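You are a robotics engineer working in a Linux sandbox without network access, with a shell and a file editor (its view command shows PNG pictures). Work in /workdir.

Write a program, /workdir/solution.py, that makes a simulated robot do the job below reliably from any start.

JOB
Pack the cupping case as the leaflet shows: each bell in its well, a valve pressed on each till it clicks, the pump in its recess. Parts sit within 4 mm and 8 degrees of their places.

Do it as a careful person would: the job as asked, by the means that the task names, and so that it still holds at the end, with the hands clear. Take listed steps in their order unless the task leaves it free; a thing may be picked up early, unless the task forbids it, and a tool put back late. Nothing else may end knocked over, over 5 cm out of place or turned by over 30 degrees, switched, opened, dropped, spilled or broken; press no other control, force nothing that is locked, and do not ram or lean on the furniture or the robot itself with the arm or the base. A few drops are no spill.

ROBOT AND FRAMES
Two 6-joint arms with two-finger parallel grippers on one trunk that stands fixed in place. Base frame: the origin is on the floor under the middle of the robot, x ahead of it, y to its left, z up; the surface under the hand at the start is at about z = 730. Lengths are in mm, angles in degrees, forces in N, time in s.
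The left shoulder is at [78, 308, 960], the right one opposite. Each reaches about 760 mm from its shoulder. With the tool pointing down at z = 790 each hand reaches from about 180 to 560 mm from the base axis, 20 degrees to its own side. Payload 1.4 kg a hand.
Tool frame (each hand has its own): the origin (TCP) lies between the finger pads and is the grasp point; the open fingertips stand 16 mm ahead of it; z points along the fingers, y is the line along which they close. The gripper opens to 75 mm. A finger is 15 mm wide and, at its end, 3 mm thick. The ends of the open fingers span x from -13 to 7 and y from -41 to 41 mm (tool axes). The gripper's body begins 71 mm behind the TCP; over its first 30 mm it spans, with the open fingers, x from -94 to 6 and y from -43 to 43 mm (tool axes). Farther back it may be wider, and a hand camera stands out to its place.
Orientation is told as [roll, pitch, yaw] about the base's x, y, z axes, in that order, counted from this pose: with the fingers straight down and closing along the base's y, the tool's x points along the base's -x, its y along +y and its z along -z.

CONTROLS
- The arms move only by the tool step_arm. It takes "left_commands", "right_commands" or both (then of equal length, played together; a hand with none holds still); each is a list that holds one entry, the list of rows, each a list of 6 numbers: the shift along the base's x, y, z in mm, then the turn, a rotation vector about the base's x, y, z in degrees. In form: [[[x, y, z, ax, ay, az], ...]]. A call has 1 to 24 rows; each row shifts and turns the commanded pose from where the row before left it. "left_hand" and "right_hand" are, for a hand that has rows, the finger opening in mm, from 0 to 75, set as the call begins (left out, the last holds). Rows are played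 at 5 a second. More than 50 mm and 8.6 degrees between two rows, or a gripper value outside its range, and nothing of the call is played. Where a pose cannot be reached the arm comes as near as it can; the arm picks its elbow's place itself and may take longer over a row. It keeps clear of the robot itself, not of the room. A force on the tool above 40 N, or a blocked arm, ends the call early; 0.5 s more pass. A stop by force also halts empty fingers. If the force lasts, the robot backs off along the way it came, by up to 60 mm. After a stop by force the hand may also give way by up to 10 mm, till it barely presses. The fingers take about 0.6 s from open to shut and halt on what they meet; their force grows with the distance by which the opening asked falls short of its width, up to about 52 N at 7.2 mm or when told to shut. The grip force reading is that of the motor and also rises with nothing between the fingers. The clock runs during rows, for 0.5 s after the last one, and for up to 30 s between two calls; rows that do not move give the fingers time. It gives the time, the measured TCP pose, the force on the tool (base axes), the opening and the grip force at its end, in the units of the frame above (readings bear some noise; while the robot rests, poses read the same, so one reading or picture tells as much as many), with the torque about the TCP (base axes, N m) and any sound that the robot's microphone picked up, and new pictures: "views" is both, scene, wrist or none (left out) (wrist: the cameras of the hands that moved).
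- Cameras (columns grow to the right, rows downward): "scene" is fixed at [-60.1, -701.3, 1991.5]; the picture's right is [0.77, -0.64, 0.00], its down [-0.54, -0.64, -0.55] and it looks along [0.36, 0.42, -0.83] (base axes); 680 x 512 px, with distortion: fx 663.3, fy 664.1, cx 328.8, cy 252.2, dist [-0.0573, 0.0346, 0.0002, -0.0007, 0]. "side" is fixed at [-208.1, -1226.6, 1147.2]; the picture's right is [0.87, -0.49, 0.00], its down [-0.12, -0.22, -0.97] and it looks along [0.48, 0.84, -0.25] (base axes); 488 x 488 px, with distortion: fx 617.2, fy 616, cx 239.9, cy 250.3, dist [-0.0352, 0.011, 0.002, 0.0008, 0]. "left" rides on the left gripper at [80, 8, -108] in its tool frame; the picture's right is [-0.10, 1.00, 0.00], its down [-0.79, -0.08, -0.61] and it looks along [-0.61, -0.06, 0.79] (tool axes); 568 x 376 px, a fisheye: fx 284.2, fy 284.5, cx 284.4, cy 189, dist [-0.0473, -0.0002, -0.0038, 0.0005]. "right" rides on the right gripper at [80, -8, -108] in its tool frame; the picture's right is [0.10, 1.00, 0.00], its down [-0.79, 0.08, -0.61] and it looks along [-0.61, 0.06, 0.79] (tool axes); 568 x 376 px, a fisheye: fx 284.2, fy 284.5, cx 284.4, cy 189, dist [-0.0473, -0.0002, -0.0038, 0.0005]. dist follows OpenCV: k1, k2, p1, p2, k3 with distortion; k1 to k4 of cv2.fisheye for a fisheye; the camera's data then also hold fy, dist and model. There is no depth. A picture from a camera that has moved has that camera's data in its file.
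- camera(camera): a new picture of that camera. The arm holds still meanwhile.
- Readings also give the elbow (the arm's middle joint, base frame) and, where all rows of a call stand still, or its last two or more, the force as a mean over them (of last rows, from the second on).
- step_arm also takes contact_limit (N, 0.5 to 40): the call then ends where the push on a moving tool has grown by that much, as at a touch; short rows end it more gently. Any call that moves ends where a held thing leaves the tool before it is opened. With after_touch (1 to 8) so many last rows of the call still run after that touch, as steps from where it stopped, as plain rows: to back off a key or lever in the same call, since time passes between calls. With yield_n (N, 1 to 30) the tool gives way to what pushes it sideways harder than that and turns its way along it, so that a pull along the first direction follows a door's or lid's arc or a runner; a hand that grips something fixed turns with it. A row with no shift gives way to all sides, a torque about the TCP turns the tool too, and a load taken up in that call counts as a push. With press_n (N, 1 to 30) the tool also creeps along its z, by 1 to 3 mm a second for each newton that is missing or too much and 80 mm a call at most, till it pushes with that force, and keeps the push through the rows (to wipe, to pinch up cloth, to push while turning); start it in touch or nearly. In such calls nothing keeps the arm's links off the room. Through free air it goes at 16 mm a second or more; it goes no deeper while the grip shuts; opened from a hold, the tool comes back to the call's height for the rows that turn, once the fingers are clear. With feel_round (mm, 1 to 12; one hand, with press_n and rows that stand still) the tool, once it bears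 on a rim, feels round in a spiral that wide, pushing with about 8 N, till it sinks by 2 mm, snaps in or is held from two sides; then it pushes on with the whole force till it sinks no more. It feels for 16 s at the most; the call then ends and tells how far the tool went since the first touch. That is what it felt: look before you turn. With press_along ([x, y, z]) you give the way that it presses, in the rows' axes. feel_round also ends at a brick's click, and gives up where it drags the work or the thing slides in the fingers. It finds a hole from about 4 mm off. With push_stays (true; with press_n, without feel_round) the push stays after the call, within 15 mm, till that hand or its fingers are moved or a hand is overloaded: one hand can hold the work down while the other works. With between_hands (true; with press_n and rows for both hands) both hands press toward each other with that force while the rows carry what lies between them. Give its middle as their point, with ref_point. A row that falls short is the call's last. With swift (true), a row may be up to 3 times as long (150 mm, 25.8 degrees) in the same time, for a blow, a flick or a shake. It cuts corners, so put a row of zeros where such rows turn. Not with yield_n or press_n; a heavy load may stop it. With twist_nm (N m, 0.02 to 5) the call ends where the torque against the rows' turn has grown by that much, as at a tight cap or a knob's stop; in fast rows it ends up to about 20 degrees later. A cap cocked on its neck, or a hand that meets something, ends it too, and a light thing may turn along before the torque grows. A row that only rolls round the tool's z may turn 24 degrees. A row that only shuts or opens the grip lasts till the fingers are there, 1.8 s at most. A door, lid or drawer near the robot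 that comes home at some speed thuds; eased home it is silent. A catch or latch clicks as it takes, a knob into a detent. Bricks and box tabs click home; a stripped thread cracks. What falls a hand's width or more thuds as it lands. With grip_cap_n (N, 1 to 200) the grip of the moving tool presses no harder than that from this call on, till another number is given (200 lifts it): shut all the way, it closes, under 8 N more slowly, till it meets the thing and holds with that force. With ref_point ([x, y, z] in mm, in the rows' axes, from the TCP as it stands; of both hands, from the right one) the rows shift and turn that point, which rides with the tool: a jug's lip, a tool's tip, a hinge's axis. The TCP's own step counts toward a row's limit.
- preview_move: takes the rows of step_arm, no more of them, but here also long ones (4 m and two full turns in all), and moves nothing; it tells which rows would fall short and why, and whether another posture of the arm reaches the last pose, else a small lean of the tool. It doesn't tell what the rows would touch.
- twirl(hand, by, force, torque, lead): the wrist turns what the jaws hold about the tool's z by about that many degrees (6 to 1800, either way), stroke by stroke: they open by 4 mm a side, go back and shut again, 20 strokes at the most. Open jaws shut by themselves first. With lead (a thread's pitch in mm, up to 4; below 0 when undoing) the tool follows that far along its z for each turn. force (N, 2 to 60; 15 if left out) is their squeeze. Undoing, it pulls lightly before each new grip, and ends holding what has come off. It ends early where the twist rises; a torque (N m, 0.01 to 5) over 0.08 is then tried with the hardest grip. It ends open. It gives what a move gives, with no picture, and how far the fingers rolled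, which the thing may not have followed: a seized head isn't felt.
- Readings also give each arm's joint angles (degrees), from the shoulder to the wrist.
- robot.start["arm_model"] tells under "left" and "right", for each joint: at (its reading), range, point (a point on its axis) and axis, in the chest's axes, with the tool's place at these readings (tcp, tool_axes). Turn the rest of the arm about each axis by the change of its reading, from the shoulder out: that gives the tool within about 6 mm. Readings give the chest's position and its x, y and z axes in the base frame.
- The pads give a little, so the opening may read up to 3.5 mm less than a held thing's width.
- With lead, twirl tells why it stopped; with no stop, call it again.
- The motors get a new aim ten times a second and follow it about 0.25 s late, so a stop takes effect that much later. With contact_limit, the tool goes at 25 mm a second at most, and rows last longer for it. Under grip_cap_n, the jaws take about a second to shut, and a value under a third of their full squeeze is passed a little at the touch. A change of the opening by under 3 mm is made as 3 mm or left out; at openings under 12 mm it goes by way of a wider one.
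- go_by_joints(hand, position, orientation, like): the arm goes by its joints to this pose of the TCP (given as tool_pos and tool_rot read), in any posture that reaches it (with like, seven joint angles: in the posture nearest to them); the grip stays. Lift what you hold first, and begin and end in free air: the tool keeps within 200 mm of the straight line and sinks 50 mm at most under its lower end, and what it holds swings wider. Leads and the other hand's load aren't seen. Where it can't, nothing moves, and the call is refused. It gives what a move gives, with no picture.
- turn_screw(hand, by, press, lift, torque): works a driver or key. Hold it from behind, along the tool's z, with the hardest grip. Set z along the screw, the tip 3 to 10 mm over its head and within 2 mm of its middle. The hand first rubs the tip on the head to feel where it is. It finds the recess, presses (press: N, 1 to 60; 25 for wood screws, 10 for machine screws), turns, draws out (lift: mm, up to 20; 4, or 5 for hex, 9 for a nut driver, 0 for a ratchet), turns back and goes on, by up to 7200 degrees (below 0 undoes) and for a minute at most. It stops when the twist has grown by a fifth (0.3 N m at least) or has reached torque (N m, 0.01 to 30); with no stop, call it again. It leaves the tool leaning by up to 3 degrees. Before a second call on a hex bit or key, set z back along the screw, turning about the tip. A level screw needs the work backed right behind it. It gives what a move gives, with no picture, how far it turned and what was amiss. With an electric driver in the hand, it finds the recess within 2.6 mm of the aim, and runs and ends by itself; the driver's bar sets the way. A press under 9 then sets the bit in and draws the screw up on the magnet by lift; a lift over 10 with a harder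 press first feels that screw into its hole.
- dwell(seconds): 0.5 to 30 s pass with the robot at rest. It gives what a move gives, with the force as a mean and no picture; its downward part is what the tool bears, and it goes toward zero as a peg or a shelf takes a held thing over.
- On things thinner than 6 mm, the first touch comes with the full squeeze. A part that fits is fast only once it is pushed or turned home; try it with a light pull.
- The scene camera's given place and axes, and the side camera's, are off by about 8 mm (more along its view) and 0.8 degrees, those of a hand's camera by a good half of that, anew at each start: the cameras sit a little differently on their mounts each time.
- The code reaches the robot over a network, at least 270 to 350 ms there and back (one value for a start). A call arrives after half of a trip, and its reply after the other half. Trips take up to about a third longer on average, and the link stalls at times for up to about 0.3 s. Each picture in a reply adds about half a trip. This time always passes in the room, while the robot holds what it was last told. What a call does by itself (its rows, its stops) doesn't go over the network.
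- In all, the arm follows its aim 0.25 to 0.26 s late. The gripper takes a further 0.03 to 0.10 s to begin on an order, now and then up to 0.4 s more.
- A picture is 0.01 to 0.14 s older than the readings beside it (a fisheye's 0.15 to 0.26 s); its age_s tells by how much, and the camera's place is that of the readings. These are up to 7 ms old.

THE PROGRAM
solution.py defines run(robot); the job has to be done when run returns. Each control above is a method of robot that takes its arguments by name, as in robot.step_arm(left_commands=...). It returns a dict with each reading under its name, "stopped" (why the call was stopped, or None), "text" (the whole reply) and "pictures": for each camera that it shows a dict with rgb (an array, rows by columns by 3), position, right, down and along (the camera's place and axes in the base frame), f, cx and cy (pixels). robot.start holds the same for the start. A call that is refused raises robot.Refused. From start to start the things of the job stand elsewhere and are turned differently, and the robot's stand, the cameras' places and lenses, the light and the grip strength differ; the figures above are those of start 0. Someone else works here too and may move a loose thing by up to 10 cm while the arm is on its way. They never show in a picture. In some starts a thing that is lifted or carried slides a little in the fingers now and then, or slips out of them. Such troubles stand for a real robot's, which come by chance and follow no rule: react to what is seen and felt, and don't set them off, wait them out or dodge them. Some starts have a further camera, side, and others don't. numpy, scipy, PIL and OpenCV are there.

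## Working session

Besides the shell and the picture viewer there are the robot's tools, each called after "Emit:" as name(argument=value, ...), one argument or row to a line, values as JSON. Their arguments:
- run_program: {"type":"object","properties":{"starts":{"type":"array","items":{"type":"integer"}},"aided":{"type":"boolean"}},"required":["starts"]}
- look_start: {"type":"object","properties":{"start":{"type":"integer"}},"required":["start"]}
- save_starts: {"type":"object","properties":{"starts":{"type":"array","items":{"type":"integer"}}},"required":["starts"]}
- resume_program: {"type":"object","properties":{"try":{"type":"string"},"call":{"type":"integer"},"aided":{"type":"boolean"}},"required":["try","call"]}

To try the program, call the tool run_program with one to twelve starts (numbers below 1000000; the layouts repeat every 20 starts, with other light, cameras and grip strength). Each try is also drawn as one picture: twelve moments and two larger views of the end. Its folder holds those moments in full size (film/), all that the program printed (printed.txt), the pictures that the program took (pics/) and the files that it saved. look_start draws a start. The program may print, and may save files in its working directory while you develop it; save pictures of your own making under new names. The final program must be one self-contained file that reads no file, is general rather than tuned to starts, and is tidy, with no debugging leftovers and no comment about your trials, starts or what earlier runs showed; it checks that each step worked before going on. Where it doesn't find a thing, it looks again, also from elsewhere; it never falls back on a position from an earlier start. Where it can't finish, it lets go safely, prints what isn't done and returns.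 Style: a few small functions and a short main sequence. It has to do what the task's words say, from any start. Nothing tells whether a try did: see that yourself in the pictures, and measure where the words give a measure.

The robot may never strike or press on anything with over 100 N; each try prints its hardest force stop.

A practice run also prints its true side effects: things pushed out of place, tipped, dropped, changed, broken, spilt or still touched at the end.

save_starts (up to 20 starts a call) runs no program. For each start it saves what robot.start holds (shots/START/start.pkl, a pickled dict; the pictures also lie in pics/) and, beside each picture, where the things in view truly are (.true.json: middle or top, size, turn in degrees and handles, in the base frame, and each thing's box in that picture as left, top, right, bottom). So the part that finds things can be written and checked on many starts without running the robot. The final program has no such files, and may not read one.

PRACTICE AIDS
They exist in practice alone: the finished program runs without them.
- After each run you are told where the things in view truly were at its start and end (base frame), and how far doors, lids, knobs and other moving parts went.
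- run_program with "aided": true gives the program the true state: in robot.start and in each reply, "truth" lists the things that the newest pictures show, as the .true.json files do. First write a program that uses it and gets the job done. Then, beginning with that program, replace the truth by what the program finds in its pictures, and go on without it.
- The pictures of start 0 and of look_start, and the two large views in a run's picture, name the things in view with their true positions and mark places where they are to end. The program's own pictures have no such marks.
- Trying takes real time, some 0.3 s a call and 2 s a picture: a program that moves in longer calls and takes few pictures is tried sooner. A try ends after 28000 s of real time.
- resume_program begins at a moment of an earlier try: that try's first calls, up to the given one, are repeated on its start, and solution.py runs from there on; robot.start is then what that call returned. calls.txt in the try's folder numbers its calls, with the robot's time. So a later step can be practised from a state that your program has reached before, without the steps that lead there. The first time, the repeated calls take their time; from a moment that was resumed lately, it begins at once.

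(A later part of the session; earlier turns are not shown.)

```bash
cd /workdir && sh build.sh; wc -l src/*.py main.py && cat src/p1.py src/p2.py
```

```text
   155 src/p1.py
   244 src/p2.py
   191 src/p3.py
   131 src/p4.py
   222 src/p5.py
   109 src/p6.py
    80 src/p7.py
   187 src/p8.py
  1319 main.py
  2638 total
"""Pack the cupping case: the bells by size, then a valve on each bell, then the pump.

The hand cameras first measure each arm's errors against the case and map the table. Every part is
then looked at again just before it is gripped, in the fingers, and after it has been put down.
Lengths are in mm, angles in degrees, forces in N; poses are 4 x 4 matrices in the base frame.
"""
from collections import namedtuple
from copy import copy
from dataclasses import dataclass
from functools import cached_property

import cv2
import numpy as np
from numpy.linalg import inv, norm
from scipy.ndimage import gaussian_filter, gaussian_filter1d, map_coordinates, maximum_filter
from scipy.optimize import least_squares
from scipy.spatial import ConvexHull
from scipy.spatial.transform import Rotation

X, Y, Z = np.eye(3)
TABLE, TRAY, FOAM = 730., 734., 754.  # heights of the table, a tray's floor and the case's foam
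WELL_DEPTH, RECESS_DEPTH = 19., 12.


class Mishap(Exception):
    """Something is not as it was thought to be; the table has to be looked over again."""


def expect(condition, trouble):
    if not condition:
        raise Mishap(trouble)


# ---------------------------------------------------------------- poses

def turn(axis, angle=1.):
    """Rotation matrices for the rotation vectors axis * angle."""
    v = np.asarray(axis, float) * np.asarray(angle, float)[..., None]
    return Rotation.from_rotvec(v.reshape(-1, 3), degrees=True).as_matrix().reshape(v.shape + (3,))


def pose(R=np.eye(3), p=(0, 0, 0)):
    T = np.zeros(np.broadcast_shapes(np.shape(R)[:-2], np.shape(p)[:-1]) + (4, 4))
    T[..., :3, :3], T[..., :3, 3], T[..., 3, 3] = R, p, 1
    return T


def apply(T, points):
    return np.asarray(points, float) @ np.swapaxes(T[..., :3, :3], -1, -2) + T[..., None, :3, 3]


def moved(T, step):
    """T shifted by step[:3] and, if given, turned about its origin by step[3:], in base axes."""
    step = np.asarray(step, float)
    R = turn(step[..., 3:]) if step.shape[-1] > 3 else np.eye(3)
    return pose(R @ T[..., :3, :3], T[..., :3, 3] + step[..., :3])


def between(A, B):
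    """The step that moves A to B."""
    R = B[..., :3, :3] @ np.swapaxes(A[..., :3, :3], -1, -2)
    w = Rotation.from_matrix(R.reshape(-1, 3, 3)).as_rotvec(degrees=True).reshape(R.shape[:-1])
    return np.concatenate([B[..., :3, 3] - A[..., :3, 3], w], -1)


def level(T, z):
    """An upright pose at that height with the place and heading of T."""
    return pose(turn(Z, np.degrees(np.arctan2(T[1, 0], T[0, 0]))), [*T[:2, 3], z])


def unit(v):
    return v / (norm(v, axis=-1, keepdims=True) + 1e-12)


def grid(*ranges):
    """All combinations of the ranges, one array for each."""
    return [g.ravel() for g in np.meshgrid(*ranges, indexing='ij')]


def ring(radius, z, n=32):
    return turn(Z, np.arange(n) * 360 / n) @ [radius, 0, z]


def along(corners, spacing):
    """Evenly spaced points on a polyline, and its direction at each."""
    corners = np.asarray(corners, float)
    legs = np.diff(corners, axis=0)
    ends = np.cumsum(norm(legs, axis=1))
    count = max(1, round(ends[-1] / spacing))
    at = (np.arange(count) + .5) * ends[-1] / count
    leg = np.searchsorted(ends, at)
    return corners[leg + 1] - unit(legs[leg]) * (ends[leg] - at)[:, None], unit(legs[leg])


# ---------------------------------------------------------------- the arm's geometry

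DOWN = np.diag([-1., 1., -1.])  # the tool's axes with the fingers straight down
LINKS = np.array([[0, 0, 0], [20, 0, 0], [0, 0, 264], [245, 0, 60], [0, 0, -74], [0, 0, 0],
                  [-44, 0, -166.3]])
JOINT_AXES = np.array([Z, Y, Y, Y, X, Z, 0 * Z])
JOINT_LOW = np.array([-100, -60, -57, -178, -80, -118])
JOINT_HIGH = np.array([100, 118, 85, -2, 80, 118])
# Likely size of an arm's errors, link by link: shift, turn, then the joint's sag and play.
ERROR_SIZE = np.array([[1.5, 1.5, 1.5, .4, .4, 1, 0, .2], [.7, .5, .7, .15, 3, .15, .15, .05],
                       [.7, .5, .7, .15, 3, .15, .3, .05], [.7, .5, .7, .15, 3, .15, .4, .07],
                       [.5, .5, .7, 2, .15, .15, .4, .07], [.5, .5, .5, .15, .15, 2, 0, .05],
                       [1, .5, 1, .15, .15, .1, 0, 0]])
NO_ERRORS = np.zeros_like(ERROR_SIZE)


def forward(base, q, errors=NO_ERRORS, play=np.zeros(6)):
    """The tool's pose at joint angles q; play is the way each joint turned last."""
    q = np.array(q, float)
    lean = np.radians(np.cumsum(q[..., 1:4], -1))
    q[..., 1:4] += errors[1:4, 6] * np.stack(
        [7 * np.sin(lean[..., 0]), 5 * np.cos(lean[..., 1]), -2 * np.sin(lean[..., 2])], -1)
    q += errors[:6, 7] * play
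    T = pose(p=base)
    for k, link in enumerate(LINKS):
        R = turn(JOINT_AXES[k], q[..., k]) if k < 6 else DOWN
        T = T @ pose(turn(errors[k, 3:6]) @ R, link + errors[k, :3])
    return T


def inverse(base, T):
    """Joint angles for the tool poses T; the elbow is straight where they are too far."""
    M = T[..., :3, :3] @ DOWN
    wrist = T[..., :3, 3] - M @ LINKS[6] - base
    heading = np.arctan2(wrist[..., 1], wrist[..., 0])
    M = turn(Z, -np.degrees(heading)) @ M
    pitch = np.arctan2(M[..., 0, 2], M[..., 2, 2])
    out = norm(wrist[..., :2], axis=-1) - LINKS[1, 0] - LINKS[4, 2] * np.sin(pitch)
    up = wrist[..., 2] - LINKS[4, 2] * np.cos(pitch)
    upper, fore = norm(LINKS[2:4], axis=1)
    bend = np.arccos(np.clip((out**2 + up**2 - upper**2 - fore**2) / (2 * upper * fore), -1, 1))
    shoulder = np.arctan2(out, up) - np.arctan2(fore * np.sin(bend), upper + fore * np.cos(bend))
    elbow = bend - np.arctan2(LINKS[3, 0], LINKS[3, 2])
    return np.degrees(np.stack([heading, shoulder, elbow, pitch - shoulder - elbow,
                                -np.arcsin(np.clip(M[..., 1, 2], -1, 1)),
                                np.arctan2(M[..., 1, 0], M[..., 1, 1])], -1))


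def aim(p, heading=0., lean=0., roll=0.):
    """Tool pose at p whose fingers lean from straight down toward the heading."""
    return pose(turn(Z, heading) @ turn(-Y, lean) @ turn(X, roll) @ DOWN, p)


# Silhouette of a finger as the hand camera sees it; y counts from the pad's face.
FINGER = np.array([[-50, 2, -34], [-8.2, -.25, 13.6], [4.3, .45, 16.6], [5, 2.7, 15.4],
                   [4.7, 7.6, -11], [4.9, 24.9, -53]])


def both_fingers(points, width):
    side = np.asarray(points, float) + [0, width / 2, 0]
    return side, side[::-1] * [1, -1, 1]


# ---------------------------------------------------------------- pictures

# Hues under white light, as the logarithms of red / green and blue / green.
PALETTE = {'wood': (.16, -.24), 'green': (-.09, -.14), 'sky': (-.1, .12), 'white': (.02, -.02),
           'glass': (-.06, .02), 'yellow': (.15, -.9), 'pink': (.28, 0), 'navy': (-.22, .25),
           'azure': (-.5, .38)}


class View:
    """A hand camera's picture with the arm's state when it was taken."""

    def __init__(self, arm, picture):
        self.arm, self.picture = arm, picture
        self.q, self.play, self.width = arm.q, arm.play, arm.width
        self.settle()

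    def settle(self):
        """Work out the camera's pose from what is now known of the arm."""
        self.tool = forward(self.arm.base, self.q, self.arm.errors, self.play)
        self.pose = self.tool @ self.arm.mount
        for cached in 'clear', 'maps', 'hues':
            self.__dict__.pop(cached, None)

    def project(self, points):
        camera = self.picture
        p = (points - self.pose[:3, 3]) @ self.pose[:3, :3]
        r = np.hypot(p[..., 0], p[..., 1]) + 1e-9
        angle = np.arctan2(r, p[..., 2])
        bent = angle * np.polyval([*camera['dist'][::-1], 1], np.minimum(angle, 1.3)**2) / r
        return p[..., :2] * bent[..., None] * [camera['f'], camera['fy']] + [camera['cx'], camera['cy']]

    @cached_property
    def clear(self):
        """The pixels that show the room, not the gripper or the lens's rim."""
        camera = self.picture
        rows, columns = np.indices(camera['rgb'].shape[:2])
        hidden = np.uint8(np.hypot(columns - camera['cx'], rows - camera['cy']) > .99 * camera['f'])
        root = [[5, 26, -58], [5, 26, -130], [5, -self.width / 2, -130], [5, -self.width / 2, -56],
                [-70, 2, -56]]
        for finger in both_fingers(np.vstack([FINGER, root, FINGER[:1]]), self.width):
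            outline = self.project(apply(self.tool, along(finger, 2)[0]))
            cv2.fillPoly(hidden, [np.int32(outline.round())], 1)
        return cv2.dilate(hidden, np.ones((3, 3))) == 0

    @cached_property
    def maps(self):
        """Brightness and white-balanced hues; not a number where the room is hidden."""
        rgb = np.where(self.clear[..., None], self.picture['rgb'] / self.arm.white, np.nan)
        r, g, b = np.moveaxis(np.float32(rgb), 2, 0)
        return {'light': (r + g + b) / 450, 'blue': (b - (r + g) / 2) / 50, 'yellow': (.4 * g - b) / 100}

    @cached_property
    def hues(self):
        """The place in the palette of each pixel's hue, counted from 1; 0 where the room is hidden."""
        logs = np.log(cv2.GaussianBlur(self.picture['rgb'], (3, 3), 0) / self.arm.white + 12)
        hues = np.float32(logs[..., [0, 2]] - logs[..., [1]])
        return (1 + np.argmin([((hues - hue)**2).sum(2) for hue in np.float32([*PALETTE.values()])], 0)) * self.clear

    def without(self, parts):
        """This view with the parts blotted out."""
        hidden = np.zeros(self.clear.shape, np.uint8)
        for part in parts:
            for piece in part.kind.pieces:
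                pixels = self.project(apply(part.pose, piece.corners))
                if np.ptp(pixels, axis=0).max() < len(hidden):
                    cv2.fillConvexPoly(hidden, cv2.convexHull(np.int32(pixels.round())), 1)
        view = copy(self)
        view.maps = {name: np.where(hidden, np.nan, image) for name, image in self.maps.items()}
        return view


def hues_at(views, points):
    """For each view, the hue in which it shows each point; 0 if it has no good sight of it."""
    return np.array([map_coordinates(view.hues, np.moveaxis(view.project(points), -1, 0)[::-1], order=0)
                     * (norm(points - view.pose[:3, 3], axis=-1) < 480) for view in views])


def votes(hues, *names):
    """The share of the views that show each point in one of the named hues."""
    return np.isin(hues, [1 + list(PALETTE).index(name) for name in names]).sum(0) / ((hues > 0).sum(0) + .3)


def sample(image, pixels):
    return map_coordinates(image, [pixels[..., 1], pixels[..., 0]], order=1, cval=np.nan)


# A stretch of a thing's outline: points and their directions, in the thing's frame. Left of it,
# as the camera sees it, the named map is higher (sign 1) or lower (-1).
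Edge = namedtuple('Edge', 'points directions map sign')
EDGE_SHIFT = {'light': .23, 'blue': 0, 'yellow': -.4}  # blur moves an edge toward its dark side, in pixels


def trace(view, T, edge, reach):
    """Search the picture across an edge.

    Returns the points whose edge was found, their pixels' normals and offsets, and which
    points were in sight.
    """
    points = apply(T, edge.points)
    pixels = view.project(points)
    tangent = unit(view.project(apply(T, edge.points + .3 * edge.directions)) - pixels)
    normals = tangent[:, ::-1] * [1, -1]
    steps = np.arange(-reach - 2, reach + 2.1, .5)
    profile = sample(view.maps[edge.map], pixels[:, None] + normals[:, None] * steps[:, None])
    slope = 2 * edge.sign * gaussian_filter1d(profile, 1.5, order=1, truncate=2.5)
    in_sight = np.isfinite(slope[:, len(steps) // 2])
    slope = np.nan_to_num(slope)
    best = 3 + (slope * (1 - .5 * (steps / (reach + 2))**2))[:, 3:-3].argmax(1)
    rows = np.arange(len(best))
    best += slope[rows[:, None], best[:, None] + [-1, 0, 1]].argmax(1) - 1
    before, peak, after = slope[rows[:, None], best[:, None] + [-1, 0, 1]].T
    found = in_sight & (peak > .05) & (peak >= np.maximum(before, after)) & (before * after > 0)
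    offsets = steps[best] + .25 * (before - after) / np.minimum(before - 2 * peak + after, -1e-9)
    offsets += edge.sign * EDGE_SHIFT[edge.map]
    return points[found], normals[found], offsets[found], in_sight


class Fit(namedtuple('Fit', 'pose spread matched in_sight')):
    """A fitted pose, its covariance, and how many points of the edges in sight were matched."""

    @property
    def share(self):
        return self.matched / max(self.in_sight, 1)

    @property
    def score(self):
        return 3 * self.matched - self.in_sight


def fit(view, edges, T, sigma, reaches=(8, 5, 3, 2), spin=0):
    """Refine a thing's pose until edges(eye) lies on the edges in the picture.

    sigma is how far the pose may be off, for the six parts of a step, or their covariance;
    spin is how much farther the thing may be turned about its own axis.
    """
    spin = spin * np.r_[0, 0, 0, T[:3, 2]]
    prior = inv((np.diag(np.square(sigma)) if np.ndim(sigma) == 1 else sigma) + np.outer(spin, spin))
    start, nudges = T, .01 * np.eye(6)
    for reach in reaches:
        traces = [trace(view, T, edge, reach) for edge in edges((inv(T) @ view.pose)[:3, 3])]
        points, normals, offsets, in_sight = map(np.concatenate, zip(*traces))
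        shifts = view.project(apply(moved(T, nudges) @ inv(T), points)) - view.project(points)
        slopes, step = 100 * (shifts * normals).sum(2).T, np.zeros(6)
        for scale in np.geomspace(reach, max(.5, reach / 5), 6):
            weights = .5 / scale**2 / (1 + ((offsets - slopes @ step) / scale)**2)**1.5
            spread = inv(slopes.T * weights @ slopes + prior)
            step = spread @ (slopes.T * weights @ offsets + prior @ between(T, start))
        T = moved(T, step)
    return Fit(T, spread, int((abs(offsets - slopes @ step) < .9).sum()), int(in_sight.sum()))


# ---------------------------------------------------------------- the case

WELLS = [(size, np.array([x, y, 0.])) for size, x, y in [
    ('large', -35, 72), ('large', 35, 72), ('large', 105, 72), ('medium', -105, 72),
    ('medium', 35, 2), ('medium', 105, 2), ('small', -105, 2), ('small', -35, 2)]]
RADII = {'large': 27, 'medium': 22, 'small': 17}  # of the bells' lips
RECESS = np.array([[x, y - 72, 0] for x, y in [
    (-102.1, -17.5), (76.1, -17.5), (76.1, -29.5), (100.5, -29.5), (100.5, 29.5), (76.1, 29.5),
    (76.1, 17.5), (-102.1, 17.5), (-102.1, -17.5)]])
BORDER = np.array([[-1, -1, 0], [1, -1, 0], [1, 1, 0], [-1, 1, 0], [-1, -1, 0]]) * [140.7, 108.2, 0]
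CASE_SIZE = np.array([290, 225])
FOAM_BLOCKS = [(0, 29, (290, 167)), (0, -101, (290, 23)), (-123.5, 0, (43, 225)), (123, 0, (44, 225))]


def case_edges(eye):
    """The rims of the wells and of the recess and the foam's border, with the foam on their right."""
    rims = [(centre + ring(RADII[size] + 1.15, 0), np.cross(Z, ring(1, 0))) for size, centre in WELLS]
    border, directions = along(BORDER[::-1], 8)
    behind_wall = ((eye - border) * np.cross(Z, directions)).sum(1) > 0
    lines = *rims, along(RECESS, 6), (border + 1.5 * np.outer(behind_wall, Z), directions)
    return [Edge(*map(np.vstack, zip(*lines)), 'light', -1)]


def fit_case(view, T, packed=(), rough=False):
    """The pose of the case, with parts in the packed seats, as this picture shows it; or None."""
    stages = [([15, 15, 15, 3, 3, 4], (14, 11, 8)), ([15, 15, 15, 3, 3, 4], (6, 4, 2.5, 2))]
    for sigma, reaches in stages if rough else [([3, 3, 1.5, .3, .3, .7], (8, 5, 3, 2))]:
        found = fit(view.without([Part(seat.kind, T @ seat.pose) for seat in packed]), case_edges, T,
                    sigma, reaches)
        T = found.pose
    return found if found.matched > (70 if rough else 10) and found.share > (.7 if rough else .6) else None


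def search_case(view, packed=()):
    """Look for the case all over a picture, by its edges as they would look from above."""
    cell, half = 4, 46
    xs, ys = np.arange(60, 820, cell), np.arange(-520, 520, cell)
    ground = np.stack(np.meshgrid(xs, ys, [FOAM], indexing='ij'), -1)[:, :, 0]
    slopes = np.nan_to_num(np.dstack(np.gradient(sample(view.maps['light'], view.project(ground)))))
    slopes = cv2.GaussianBlur(np.float32(slopes / (norm(slopes, axis=2)[..., None] + .1)), (0, 0), 1)
    edge, guesses = case_edges(Z)[0], []
    for heading in range(0, 360, 4):
        R = turn(Z, heading)
        template = np.zeros((2 * half + 1, 2 * half + 1, 2), np.float32)
        i, j = np.int32(np.round(edge.points @ R.T / cell))[:, :2].T + half
        np.add.at(template, (i, j), (np.cross(edge.directions, Z) @ R.T)[:, :2])
        _, score, _, (j, i) = cv2.minMaxLoc(cv2.matchTemplate(slopes, template, cv2.TM_CCORR))
        guesses.append((score, pose(R, ground[i + half, j + half])))
    fits = [fit_case(view, T, packed, rough=True) for _, T in sorted(guesses, key=lambda g: -g[0])[:6]]
    return max(filter(None, fits), key=lambda found: found.score, default=None)


# ---------------------------------------------------------------- calibration

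def find_mount(arm, views):
    """Find where the camera sits on the hand from the open fingers' silhouettes."""
    brightest = np.max([view.picture['rgb'] for view in views], 0)
    view = View(arm, dict(views[-1].picture, rgb=brightest))
    view.maps = {'light': np.minimum(brightest.mean(2), 130) / 150}
    edges = [Edge(*along(finger, 3), 'light', 1) for finger in both_fingers(FINGER, arm.width)]
    to_camera = [Edge(apply(inv(arm.mount), edge.points), edge.directions @ arm.mount[:3, :3],
                      *edge[2:]) for edge in edges]
    found = fit(view, lambda eye: to_camera, view.pose, [4, 4, 4, .3, .3, .3],
                (24, 20, 16, 10, 6, 4, 2.5, 2))
    expect(found.share > .6, f'the {arm.side} camera does not show its fingers')
    arm.mount = inv(view.tool) @ view.pose @ inv(found.pose) @ view.pose


def calibrate(arms, sightings):
    """Fit the arms' errors so that all sightings agree on one level case; returns its pose."""
    first = level(sightings[0][1].pose, FOAM)
    noise = np.diag([.5, .5, .5, .1, .1, .1])**2
    groups = [[np.array(column) for column in zip(*[
        (view.q, view.play, inv(view.tool) @ found.pose, inv(np.linalg.cholesky(found.spread + noise)))
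        for view, found in sightings if view.arm is arm])] for arm in arms]

    def unpack(x):
        return moved(first, [x[0], x[1], 0, 0, 0, x[2]]), x[3:].reshape(-1, *ERROR_SIZE.shape) * ERROR_SIZE

    def misfit(x):
        case, errors = unpack(x)
        gaps = [weights @ between(case, forward(arm.base, q, error, play) @ seen)[..., None]
                for arm, error, (q, play, seen, weights) in zip(arms, errors, groups)]
        return np.concatenate([x[3:], *[gap.ravel() for gap in gaps]])

    x = least_squares(misfit, np.zeros(3 + len(arms) * ERROR_SIZE.size), loss='soft_l1', f_scale=3,
                      diff_step=1e-4, ftol=1e-3).x
    case, errors = unpack(x)
    for arm, error in zip(arms, errors):
        arm.errors = error
    return case
```

```bash
cd /workdir && cat src/p3.py src/p4.py src/p5.py
```

```text
# ---------------------------------------------------------------- the parts' shapes

class Piece:
    """A convex piece of a part; the named map is higher (sign 1) or lower (-1) on it than beside it."""

    def __init__(self, corners, map, sign):
        hull = ConvexHull(corners)
        self.corners, self.faces = corners[hull.vertices], np.unique(hull.equations.round(5), axis=0)
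        self.looks = map, sign

    def outline(self, eye, spacing):
        ahead = unit(-eye)
        right = unit(np.cross(ahead, [.31, .17, .05]))
        rays = self.corners - eye
        order = ConvexHull(rays @ np.c_[np.cross(ahead, right), right] / (rays @ ahead)[:, None]).vertices
        return along(self.corners[np.r_[order, order[0]]], spacing)

    def pierced(self, points, eye):
        """Whether the line of sight through each point meets the piece at all, and before the point."""
        rates = (eye - points) @ self.faces[:, :3].T + 1e-9
        crossings = -(points @ self.faces[:, :3].T + self.faces[:, 3] + .1) / rates
        enters = np.where(rates < 0, crossings, -np.inf).max(1)
        leaves = np.where(rates > 0, crossings, np.inf).min(1)
        return enters < leaves, np.maximum(enters, 0) < leaves


def lathe(*profile):
    """Points on a body of revolution about z, from (radius, height) pairs."""
    return np.vstack([ring(radius, z) for radius, z in profile])


def silhouette(pieces, eye, spacing):
    """The edges of the pieces that the eye can see."""
    edges = []
    for piece in pieces:
        points, directions = piece.outline(eye, spacing)
        shown = np.ones(len(points), bool)
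        for other in pieces:
            if other is not piece:
                overlaps, hides = other.pierced(points, eye)
                shown &= ~(overlaps if other.looks == piece.looks else hides)
        edges.append(Edge(points[shown], directions[shown], *piece.looks))
    return edges


def band(radius, z, sign, eye):
    """The side that faces the eye of a dark band's upper (sign 1) or lower (-1) edge."""
    outward = ring(1, 0, int(4 * radius))
    points = outward * radius + z * Z
    facing = (unit(eye - points) * outward).sum(1) > .25
    return Edge(points[facing], np.cross(Z, outward[facing]), 'light', sign)


# A box with rounded edges: half its size without the rounding, and the rounding's radius.
Block = namedtuple('Block', 'pose half radius')


def rod(low, high, radius):
    return Block(pose(p=Z * (low + high) / 2), Z * (high - low) / 2, radius)


def grips(height, depth, leans, width, headings=0, skews=0, fee=0):
    """Ways to hold a part whose fingertips reach depth beyond the point of its axis at that height.

    Each has the tool's pose, the part's width there, and a fee if it is too loose to seat the part.
    """
    leans, headings, skews = grid(leans, headings, skews)
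    ways = np.zeros(len(leans), [('pose', float, (4, 4)), ('width', float), ('fee', float)])
    ways['pose'] = pose(turn(X, skews), height * Z) @ aim(0 * Z, headings, leans) @ pose(p=[1, 0, depth - 16.5])
    ways['width'], ways['fee'] = width, fee
    return ways


def lying(headings):
    return turn(Z, headings) @ turn(Y, 90)


UPRIGHT = np.eye(3)[None]
SPINS = pose(turn(Z, np.arange(0, 360, 10)))
ALL_LEANS = np.arange(-135, 136, 7.5)


@dataclass(eq=False)
class Kind:
    """What is known of a kind of part, in its own frame, whose z is the part's axis."""
    name: str
    count: int
    pieces: list  # its looks
    marks: dict  # hues, and the heights on its axis that show them; it is sought by the first
    blocks: list  # its bulk
    middle: float
    grips: np.ndarray
    spins: np.ndarray  # turns that leave it the same
    slack: float  # the tilt from which it falls into a resting pose by itself
    spacing: float
    squeeze: float
    care: float = 2  # how much more an awkward grip counts at the case than elsewhere
    bands: tuple = ()
    entry: float = WELL_DEPTH  # how far above its seat it begins to enter
    roll: float = 0  # how far it may lie rolled about its axis, where that shows
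    drop: float = 0  # how far above its seat it may be let go

    @cached_property
    def corners(self):
        return np.vstack([piece.corners for piece in self.pieces])

    def edges(self, eye):
        if not self.bands:
            return silhouette(self.pieces, eye, self.spacing)
        return [*silhouette(self.pieces, eye, self.spacing)[:2], *self.packed_edges(eye),
                *[band(*line, eye) for line in self.bands]]

    def packed_edges(self, eye):
        """What stands out against the foam: a bell's nipple in front of its dome, else the coloured pieces."""
        if not self.bands:
            return silhouette([piece for piece in self.pieces if piece.looks[0] != 'light'], eye, self.spacing)
        _, dome, nipple = self.pieces
        edge = silhouette([dome, nipple], eye, 1)[1]
        ahead = dome.pierced(edge.points, eye)[0]
        return [Edge(edge.points[ahead], edge.directions[ahead], *nipple.looks)]


def bell(size, count):
    lip = RADII[size]
    wall = lip - 1.5
    dome = [(wall * np.cos(a), 54.7 - .8 * wall * (1 - np.sin(a))) for a in np.radians(range(0, 80, 13))]
    return Kind(
        f'{size} bell', count,
        [Piece(lathe((lip - 1, 0), (lip, .6), (lip, 2.2), (lip - 1, 2.8)), 'blue', 1),
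         Piece(lathe((wall, 2.8), *dome), 'blue', 1), Piece(lathe((4.7, 54.5), (4.7, 63.8)), 'blue', -1)],
        {'glass': [38]}, [rod(0, 57 - lip, lip - .5), rod(50, 60, 5)], middle=30,
        grips=grips(32, 6, ALL_LEANS, 2 * lip - 1), spins=SPINS, slack=16, spacing=2, squeeze=25,
        bands=[(wall + .2, 11.3, -1), (wall + .2, 14.7, 1)])


def valve():
    lying_leans = [lean + side for lean in range(-45, 46, 15) for side in (-90, 90)]
    ways = [grips(8.5, 4, ALL_LEANS, 17), grips(8.5, 0, lying_leans, 17, fee=6),
            grips(11.5, 5, 0, 23, skews=[-90, 90], fee=2), grips(8.5, 4, lying_leans, 22.5, skews=[-45, 45], fee=8)]
    return Kind(
        'valve', 8,
        [Piece(lathe((8.5, 0), (8.5, 14), (2.2, 16)), 'yellow', 1),
         Piece(lathe((2.2, 16), (3.25, 19.5), (3.25, 22.7)), 'yellow', 1)],
        {'yellow': [9]}, [rod(4, 9, 9.5), rod(15, 20, 3.5)], middle=9,
        grips=np.concatenate(ways), spins=SPINS, slack=23, spacing=1.2, squeeze=50, care=5, entry=9)


def pump():
    handle = Block(pose(p=89.4 * Z), np.array([11.6, 22.9, 4.6]), 4.4)
    octants, rounding = np.transpose(grid(*[[-1, 1]] * 3)), unit(np.transpose(grid(*[[-1, 0, 1]] * 3)))
    box = apply(handle.pose, (octants[:, None] * handle.half + rounding * handle.radius).reshape(-1, 3))
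    rolls, leans = np.arange(-24, 25, 8), np.arange(-15, 31, 7.5)
    ways = [grips(5, 3, 90 + leans, 32, rolls), grips(5, 3, leans - 90, 32, 180 + rolls)]
    return Kind(
        'pump', 1,
        [Piece(lathe((7.8, -99), (10.9, -79.3)), 'light', -1),
         Piece(lathe((10.9, -79.3), (15.8, -71.3), (15.8, 42.9)), 'light', 1),
         Piece(lathe((15.8, 42.9), (15.8, 56.8)), 'blue', 1), Piece(box, 'blue', 1)],
        {'azure': [89, 50], 'white': np.arange(-70, 40, 15)}, [rod(-85, 80, 16), handle], middle=0,
        grips=np.concatenate(ways), spins=SPINS[:1], slack=0, spacing=3, squeeze=30,
        entry=RECESS_DEPTH, roll=8, drop=7)


BELLS = {'large': bell('large', 3), 'medium': bell('medium', 3), 'small': bell('small', 2)}
VALVE, PUMP = valve(), pump()


@dataclass(eq=False)
class Seat:
    kind: Kind
    pose: np.ndarray  # in the case's frame
    host: 'Seat' = None  # of the bell under a valve


BELL_SEATS = [Seat(BELLS[size], pose(p=centre - WELL_DEPTH * Z)) for size, centre in WELLS]
VALVE_SEATS = [Seat(VALVE, seat.pose @ pose(p=55 * Z), seat) for seat in BELL_SEATS]
PUMP_SEAT = Seat(PUMP, pose(lying(0), [0, -72, 16 - RECESS_DEPTH]))
SEATS = [*BELL_SEATS, *VALVE_SEATS, PUMP_SEAT]  # in the leaflet's order


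@dataclass(eq=False)
class Part:
    kind: Kind
    pose: np.ndarray
    seat: Seat = None  # once it is packed

    @property
    def middle(self):
        return self.pose[:3, 3] + self.kind.middle * self.pose[:3, 2]


# ---------------------------------------------------------------- moving an arm

STIFFNESS = np.array([1.4, 1.4, 1.4, .2, .2, .2])  # of the joints, in N m a degree


class Arm:
    """One arm, moved by the true pose of its tool."""

    def __init__(self, robot, side):
        self.robot, self.side = robot, side
        self.inward = -1 if side == 'left' else 1
        self.base = np.array([60., -300 * self.inward, 960])
        self.errors, self.white = NO_ERRORS, np.ones(3)
        self.q, self.play = np.zeros(6), np.zeros(6)
        self.opening, self.snapped = 75, False
        self.note(robot.start)
        camera = robot.start['pictures'][side]
        axes = Rotation.from_matrix(np.transpose([camera[key] for key in ('right', 'down', 'along')]))
        self.mount = inv(self.tool) @ pose(axes.as_matrix(), camera['position'])

    def note(self, reply):
        angles = Rotation.from_euler('xyz', reply[f'{self.side}_tool_rot'], degrees=True)
        q = inverse(self.base, pose(angles.as_matrix() @ DOWN, reply[f'{self.side}_tool_pos']))
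        self.q, self.play = q, np.clip(self.play + (q - self.q) / .2, -1, 1)
        self.width = reply[f'{self.side}_gripper_width']
        self.snapped |= any(sound in reply['text'].partition('heard')[2] for sound in ('snap', 'click'))
        self.reply = reply

    @property
    def tool(self):
        return forward(self.base, self.q, self.errors, self.play)

    @property
    def loaded(self):
        return self.opening == 0 and self.width > 3

    def joints(self, T, play=np.zeros(6)):
        """The joint readings at which the tool truly is at the poses T."""
        q = inverse(self.base, T)
        for _ in range(3):
            q = inverse(self.base, T @ inv(forward(self.base, q, self.errors, play)) @ forward(self.base, q))
        return q

    def post(self, heading, reach, height, lean):
        """A tool pose given from the arm's foot; the heading counts toward the other arm."""
        heading *= self.inward
        return aim(self.base * [1, 1, 0] + turn(Z, heading) @ [reach, 0, height], heading, lean)

    def step(self, rows, opening=None, **options):
        """Play rows of steps; False if the arm was stopped on the way."""
        if opening is not None:
            self.opening = options[f'{self.side}_hand'] = float(min(opening, 75))
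        for first in range(0, len(rows), 24):
            options[f'{self.side}_commands'] = [np.asarray(rows, float)[first:first + 24].tolist()]
            try:
                self.note(self.robot.step_arm(**options))
            except self.robot.Refused as reason:
                raise Mishap(f'a move was refused: {reason}')
            if self.reply['stopped']:
                return False
        return True

    def rest(self, rows=1, **options):
        return self.step(np.zeros((rows, 6)), **options)

    def follow(self, path, start=None, **options):
        """Go through a series of joint angles."""
        poses = forward(self.base, np.vstack([self.q if start is None else start, path]))
        rows = between(poses[:-1], poses[1:])
        splits = 1 + np.int32(np.maximum(norm(rows[:, :3], axis=1) / 45, norm(rows[:, 3:], axis=1) / 8))
        return self.step(np.repeat(rows / splits[:, None], splits, 0), **options)

    def line(self, T, pace=20, **options):
        """Move the tool straight to T, by about pace mm a row."""
        step = between(self.tool, T)
        count = int(max(norm(step[:3]) / pace, norm(step[3:]) / 5)) + 1
        poses = moved(self.tool, np.outer(np.arange(1, count + 1) / count, step))
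        return self.follow(self.joints(poses, self.play), **options)

    def levers(self):
        """Each joint's lever, in m, for a force straight up or down on the tool."""
        rises = forward(self.base, self.q + .01 * np.eye(6))[:, 2, 3] - forward(self.base, self.q)[2, 3]
        return rises / np.radians(.01) / 1000

    def lower(self, point, held=np.zeros(3), pace=8):
        """Lower the point held in the tool's frame to the given one, or until it lightly meets something.

        The joints' friction makes a tool wander that goes up and down by turns, so it only goes down,
        and is set right sideways at each step. Returns how far from the point it has stopped.
        """
        give = 1000 * np.radians(self.levers()[:3]**2 / STIFFNESS[:3]).sum()  # in mm a newton
        miss, pushed = point - apply(self.tool, [held])[0], 0
        while miss[2] < -1 and pushed < max(8, 2.5 * give) and not self.reply['stopped']:
            drop, before = np.clip(-miss[2], 2, pace), miss[2]
            self.line(moved(self.tool, [*np.clip(.7 * miss[:2], -4, 4), -drop]))
            miss = point - apply(self.tool, [held])[0]
            pushed = max(0, pushed + drop + before - miss[2])
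            LOG('      low', -miss, pushed, arm=self)  # DEV
        return max(-miss[2], norm(miss[:2]) - 3)

    def press(self):
        """Push straight down, harder and harder until something snaps, then ease off; True if it snapped."""
        start, q, aimed, levers = self.tool, self.q, self.q, self.levers()
        for force in range(8, 44, 4):
            aimed, before = q - force * levers / STIFFNESS, aimed
            going = self.follow(np.linspace(before, aimed, 3)[[1, 2, 2]], before)
            LOG('      press', force, between(start, self.tool)[:5], arm=self)  # DEV
            if not going:
                return self.snapped
            if self.snapped or self.reply[f'{self.side}_ft_force'][2] > 32 or norm(between(start, self.tool)[:2]) > 10:
                break
        self.follow(np.linspace(aimed, q, 6)[1:], aimed)
        LOG('      eased', between(start, self.tool)[:5], arm=self)  # DEV
        return self.snapped

    def path(self, T, rise=0):
        """Joint angles that lead to T, with the shoulder raised by that angle on the way."""
        end, raised = self.joints(T), rise * np.array([0, -1, 0, 1, 0, 0])
        corners = [self.q, *np.clip([self.q + raised, end + raised], JOINT_LOW, JOINT_HIGH), end]
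        fine = np.vstack([np.linspace(a, b, 300) for a, b in zip(corners, corners[1:])])
        poses = forward(self.base, fine)
        steps = between(poses[:-1], poses[1:])
        rows = np.cumsum(np.maximum(norm(steps[:, :3], axis=1) / 35, norm(steps[:, 3:], axis=1) / 7))
        count = int(rows[-1]) + 1
        return fine[1:][np.searchsorted(rows, rows[-1] * (np.arange(1, count + 1) / count))]

    def look(self):
        self.rest(views='wrist')
        return View(self, self.reply['pictures'][self.side])


# ---------------------------------------------------------------- the table and what is on it

def gap(points, blocks, most=20.):
    """The distance of each point from the nearest block, or most if that is less."""
    nearest = np.full(points.shape[:-1], float(most))
    flat = points.reshape(-1, 3)
    low, high = flat.min(0, initial=np.inf), flat.max(0, initial=-np.inf)
    for block in blocks:
        middle, R = block.pose[:3, 3], block.pose[:3, :3]
        reach = abs(R) @ block.half + block.radius + most
        if (low < middle + reach).all() and (high > middle - reach).all():
            near = np.all([abs(points[..., k] - middle[k]) < reach[k] for k in range(3)], 0)
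            beyond = abs((points[near] - middle) @ R) - block.half
            distance = norm(np.maximum(beyond, 0), axis=-1) + np.minimum(beyond.max(-1), 0) - block.radius
            nearest[near] = np.minimum(nearest[near], distance)
    return nearest


def slab(T, size, top):
    """An upright block with the place and heading of T."""
    return Block(pose(T[:3, :3], [*T[:2, 3], top - 200]), np.r_[np.divide(size, 2), 200], 0)


def rims(T, size, top):
    """The four thin walls round a tray."""
    return [slab(T @ pose(p=side * np.r_[np.subtract(size, 4) / 2, 0]), np.where(side[:2], 4, size), top)
            for side in (X, -X, Y, -Y)]


def plane(z, cell=3):
    """A grid of points over the table."""
    xs, ys = np.arange(140., 800, cell), np.arange(-750., 950, cell)
    return np.stack(np.meshgrid(xs, ys, [z], indexing='ij'), -1)[:, :, 0]


def largest_patch(mask, what, bridge=15):
    mask = cv2.morphologyEx(np.uint8(mask), cv2.MORPH_OPEN, np.ones((3, 3)))
    bridged = cv2.morphologyEx(mask, cv2.MORPH_CLOSE, np.ones((bridge, bridge)))
    count, patches, stats, _ = cv2.connectedComponentsWithStats(bridged)
    expect(count > 1, f'the {what} was not found')
    return patches == 1 + stats[1:, cv2.CC_STAT_AREA].argmax()


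def rectangle(points):
    """The pose and the size of the smallest rectangle round the points."""
    middle, size, heading = cv2.minAreaRect(np.float32(points[:, :2]))
    if size[0] < size[1]:
        size, heading = size[::-1], heading + 90
    return pose(turn(Z, heading), [*middle, TABLE]), np.add(size, 3)


def find_basin(views):
    """A block round the basin, found from its foot on the side of the trays."""
    points = plane(TABLE)
    patch = largest_patch(votes(hues_at(views, points), 'pink') > .7, 'basin')
    rows = patch.sum(1) > 8
    xs, ys = points[rows, 0, 0], points[0, patch[rows].argmax(1), 1]
    foot = np.percentile(ys, 30)
    return slab(pose(p=[xs[ys < foot + 12].mean(), foot + 130, 0]), (340, 280), TABLE + 92)


TRAY_SIZE = np.array([336, 276])
RESTING = [5, 5, 1, .2, .2, 12]  # how far a part's guessed pose on a floor may be off
OWN_BODY = [Block(pose(p=[40, 0, 821]), np.array([122, 450, 36]), 6),
            *[Block(pose(p=[60, y, 900]), 90 * Z, 60) for y in (-300, 0, 300)]]


def shown(part, views):
    """Whether the views show the part's hue where the part is thought to be."""
    hue, heights = next(iter(part.kind.marks.items()))
    hues = hues_at(views, apply(part.pose, np.outer(heights, Z)))
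    return not hues.any() or votes(hues, hue).max() > .3


def nearest(views, place, count):
    """The nearest of the views that have a clear sight of the place."""
    return sorted([view for view in views if hues_at([view], place + ring(12, 0, 4)).all()],
                  key=lambda view: norm(view.pose[:3, 3] - place))[:count]


class Table:
    """The case, the trays, the things beside them and the parts."""

    def __init__(self):
        self.case, self.trays, self.fixtures, self.parts = None, [], [], []
        self.failures = []  # the tool's poses where something went wrong

    @property
    def packed(self):
        return {part.seat: part for part in self.parts if part.seat}

    @property
    def empty(self):
        return [seat for seat in SEATS if seat not in self.packed]

    def loose(self, kind):
        return [part for part in self.parts if part.kind is kind and not part.seat]

    def move_case(self, T):
        self.case = level(T, FOAM)
        for seat, part in self.packed.items():
            part.pose = self.case @ seat.pose

    def map(self, views):
        """Work out anew from the views where everything is."""
        found = [fit_case(view, self.case, self.packed) for view in views]
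        if sum(bool(fit and fit.matched > 100) for fit in found) < 3:
            found = [search_case(view, self.packed) for view in views]
        expect(any(found), 'the case was not found')
        self.move_case(max(filter(None, found), key=lambda fit: fit.score).pose)
        self.find_fixtures(views)
        self.parts = [part for part in self.packed.values() if shown(part, views)]
        for seat in *BELL_SEATS, PUMP_SEAT:
            part = Part(seat.kind, self.case @ seat.pose, seat)
            if seat not in self.packed and shown(part, views) and sum(
                    self.fit_packed(view, part) is not None for view in nearest(views, part.middle, 4)) > 1:
                self.parts.append(part)
        self.search(views)
        LOG('map', self.case[:2, 3], len(self.packed), [self.missing(k) for k in (*BELLS.values(), VALVE, PUMP)])  # DEV

    def find_fixtures(self, views):
        case = self.case
        points = plane(TRAY + 6)
        hues = hues_at(views, points)
        beside = gap(points, [slab(case, CASE_SIZE + 8, FOAM)]) > 0
        self.trays = [rectangle(points[largest_patch(beside & (votes(hues, hue) > .5), 'tray')])[0]
                      for hue in ('green', 'sky')]
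        behind = beside & (points[..., 0] > case[0, 3] + 120) & (abs(points[..., 1] - case[1, 3]) < 300)
        leaflet = rectangle(points[largest_patch(behind & (votes(hues, 'white') > .5), 'leaflet', 1)])
        self.fixtures = [slab(*leaflet, TABLE + 300), find_basin(views)]

    @property
    def floors(self):
        foam = [slab(self.case @ pose(p=[x, y, 0]), size, FOAM) for x, y, size in FOAM_BLOCKS]
        return [slab(pose(), (3000, 3000), TABLE), *[slab(tray, TRAY_SIZE, TRAY) for tray in self.trays],
                *foam, slab(self.case, CASE_SIZE, FOAM - RECESS_DEPTH)]

    def floor(self, place):
        """The height of what a thing would rest on there."""
        return max(block.pose[2, 3] + block.half[2] for block in self.floors
                   if gap(np.r_[place[:2], TABLE - 1][None], [block]) < 0)

    def bulk(self, but=()):
        return [block._replace(pose=part.pose @ block.pose)
                for part in self.parts if part not in but for block in part.kind.blocks]

    def obstacles(self, but=()):
        walls = [wall for tray in self.trays for wall in rims(tray, TRAY_SIZE, TRAY + 9)]
        return self.fixtures + walls + rims(self.case, CASE_SIZE, FOAM + 4) + self.bulk(but)

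    def resting(self, kind, R, place, height=None):
        """The poses of a part on the floor whose axis, at that height, lies over the place."""
        T = pose(R, place - R[..., 2] * (kind.middle if height is None else height))
        T[..., 2, 3] += self.floor(place) - apply(T, kind.corners)[..., 2].min(-1)
        return T

    def guesses(self, kind, views, place):
        """Resting poses of a part whose first mark is at the place: upright ones, then lying ones."""
        height = next(iter(kind.marks.values()))[0]
        if kind is not PUMP:
            return self.resting(kind, np.vstack([UPRIGHT, lying(np.arange(0, 360, 40))]), place, height)
        poses = self.resting(kind, lying(np.arange(0, 360, 4)), place, height)
        match = sum(votes(hues_at(views, apply(poses, np.outer(heights, Z))), hue).mean(1)
                    for hue, heights in kind.marks.items())
        return poses[match > max(1, match.max() - 1e-6)]

    def identify(self, kinds, views, place):
        """The part of one of these kinds that the views show at the place, or None."""
        views = nearest(views, place, 3)
        candidates = []
        for poses in zip(*[self.guesses(kind, views, place) for kind in kinds]) if views else []:
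            for kind, T in zip(kinds, poses):
                fits = [fit(view, kind.edges, T, RESTING) for view in views]
                total = Fit(*max(fits, key=lambda found: found.score)[:2], *np.sum([f[2:] for f in fits], 0))
                candidates += [(total, kind)] if total.share > .55 and total.matched > 30 else []
            if any(found.share > .8 for found, _ in candidates) and VALVE not in kinds:
                break
        found, kind = max(candidates, key=lambda pair: pair[0].score, default=(None, None))
        return found and Part(kind, found.pose)

    def missing(self, kind):
        return kind.count - sum(part.kind is kind for part in self.parts)

    def search(self, views):
        """Add the parts that the views show and that are not yet known."""
        for kinds, height, radius in ([PUMP], 16, 10), ([VALVE], 9, 7), ([*BELLS.values()], 38, 16):
            if not any(map(self.missing, kinds)):
                continue
            seeds = []
            for floor in TRAY, FOAM:
                points = plane(floor + height)
                share = votes(hues_at(views, points), next(iter(kinds[0].marks)))
                peak = gaussian_filter(share, radius / 6) - gaussian_filter(share, radius / 1.5)
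                found = (peak == maximum_filter(peak, radius)) & (peak > .15)
                seeds += [(strength, place) for strength, place in zip(peak[found], points[found])
                          if abs(self.floor(place) - floor) < 10]
            for _, place in sorted(seeds, key=lambda seed: -seed[0])[:24]:
                wanted = [kind for kind in kinds if self.missing(kind)]
                if wanted and gap(place[None], OWN_BODY + self.fixtures + self.bulk()) > 2:
                    self.parts += filter(None, [self.identify(wanted, views, place)])

    def sight_case(self, view, needed=True):
        """Follow the case, and what is packed in it, to where this view shows it; returns its tilt there."""
        view = view.without([part for part in self.parts if not part.seat])
        found = fit_case(view, self.case, self.packed)
        LOG('  case', found and (found.matched, round(found.share, 2)), found and between(self.case, found.pose), view=view, case=found.pose if found else self.case)  # DEV
        if not found:
            expect(not needed, 'the case is not where it was')
            return np.eye(4)
        self.move_case(found.pose)
        return found.pose @ inv(self.case)

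    def fit_packed(self, view, part, shift=np.eye(4)):
        """The pose in which the view shows a part in its seat, or None if it does not sit there."""
        eye, T = view.pose[:3, 3], shift @ part.pose
        before = [other for other in self.parts if norm(other.middle - eye) < norm(part.middle - eye)]
        found = fit(view.without(before), part.kind.packed_edges, T, [2, 2, 1, .3, .3, .3], (6, 4, 2.5, 2))
        LOG('  packed', found.matched, round(found.share, 2), between(T, found.pose)[:3], view=view, parts=[(part.kind, found.pose)])  # DEV
        seated = found.matched > 7 and found.share > .55 and norm(between(T, found.pose)[:3]) < 4
        return found.pose if seated else None
```

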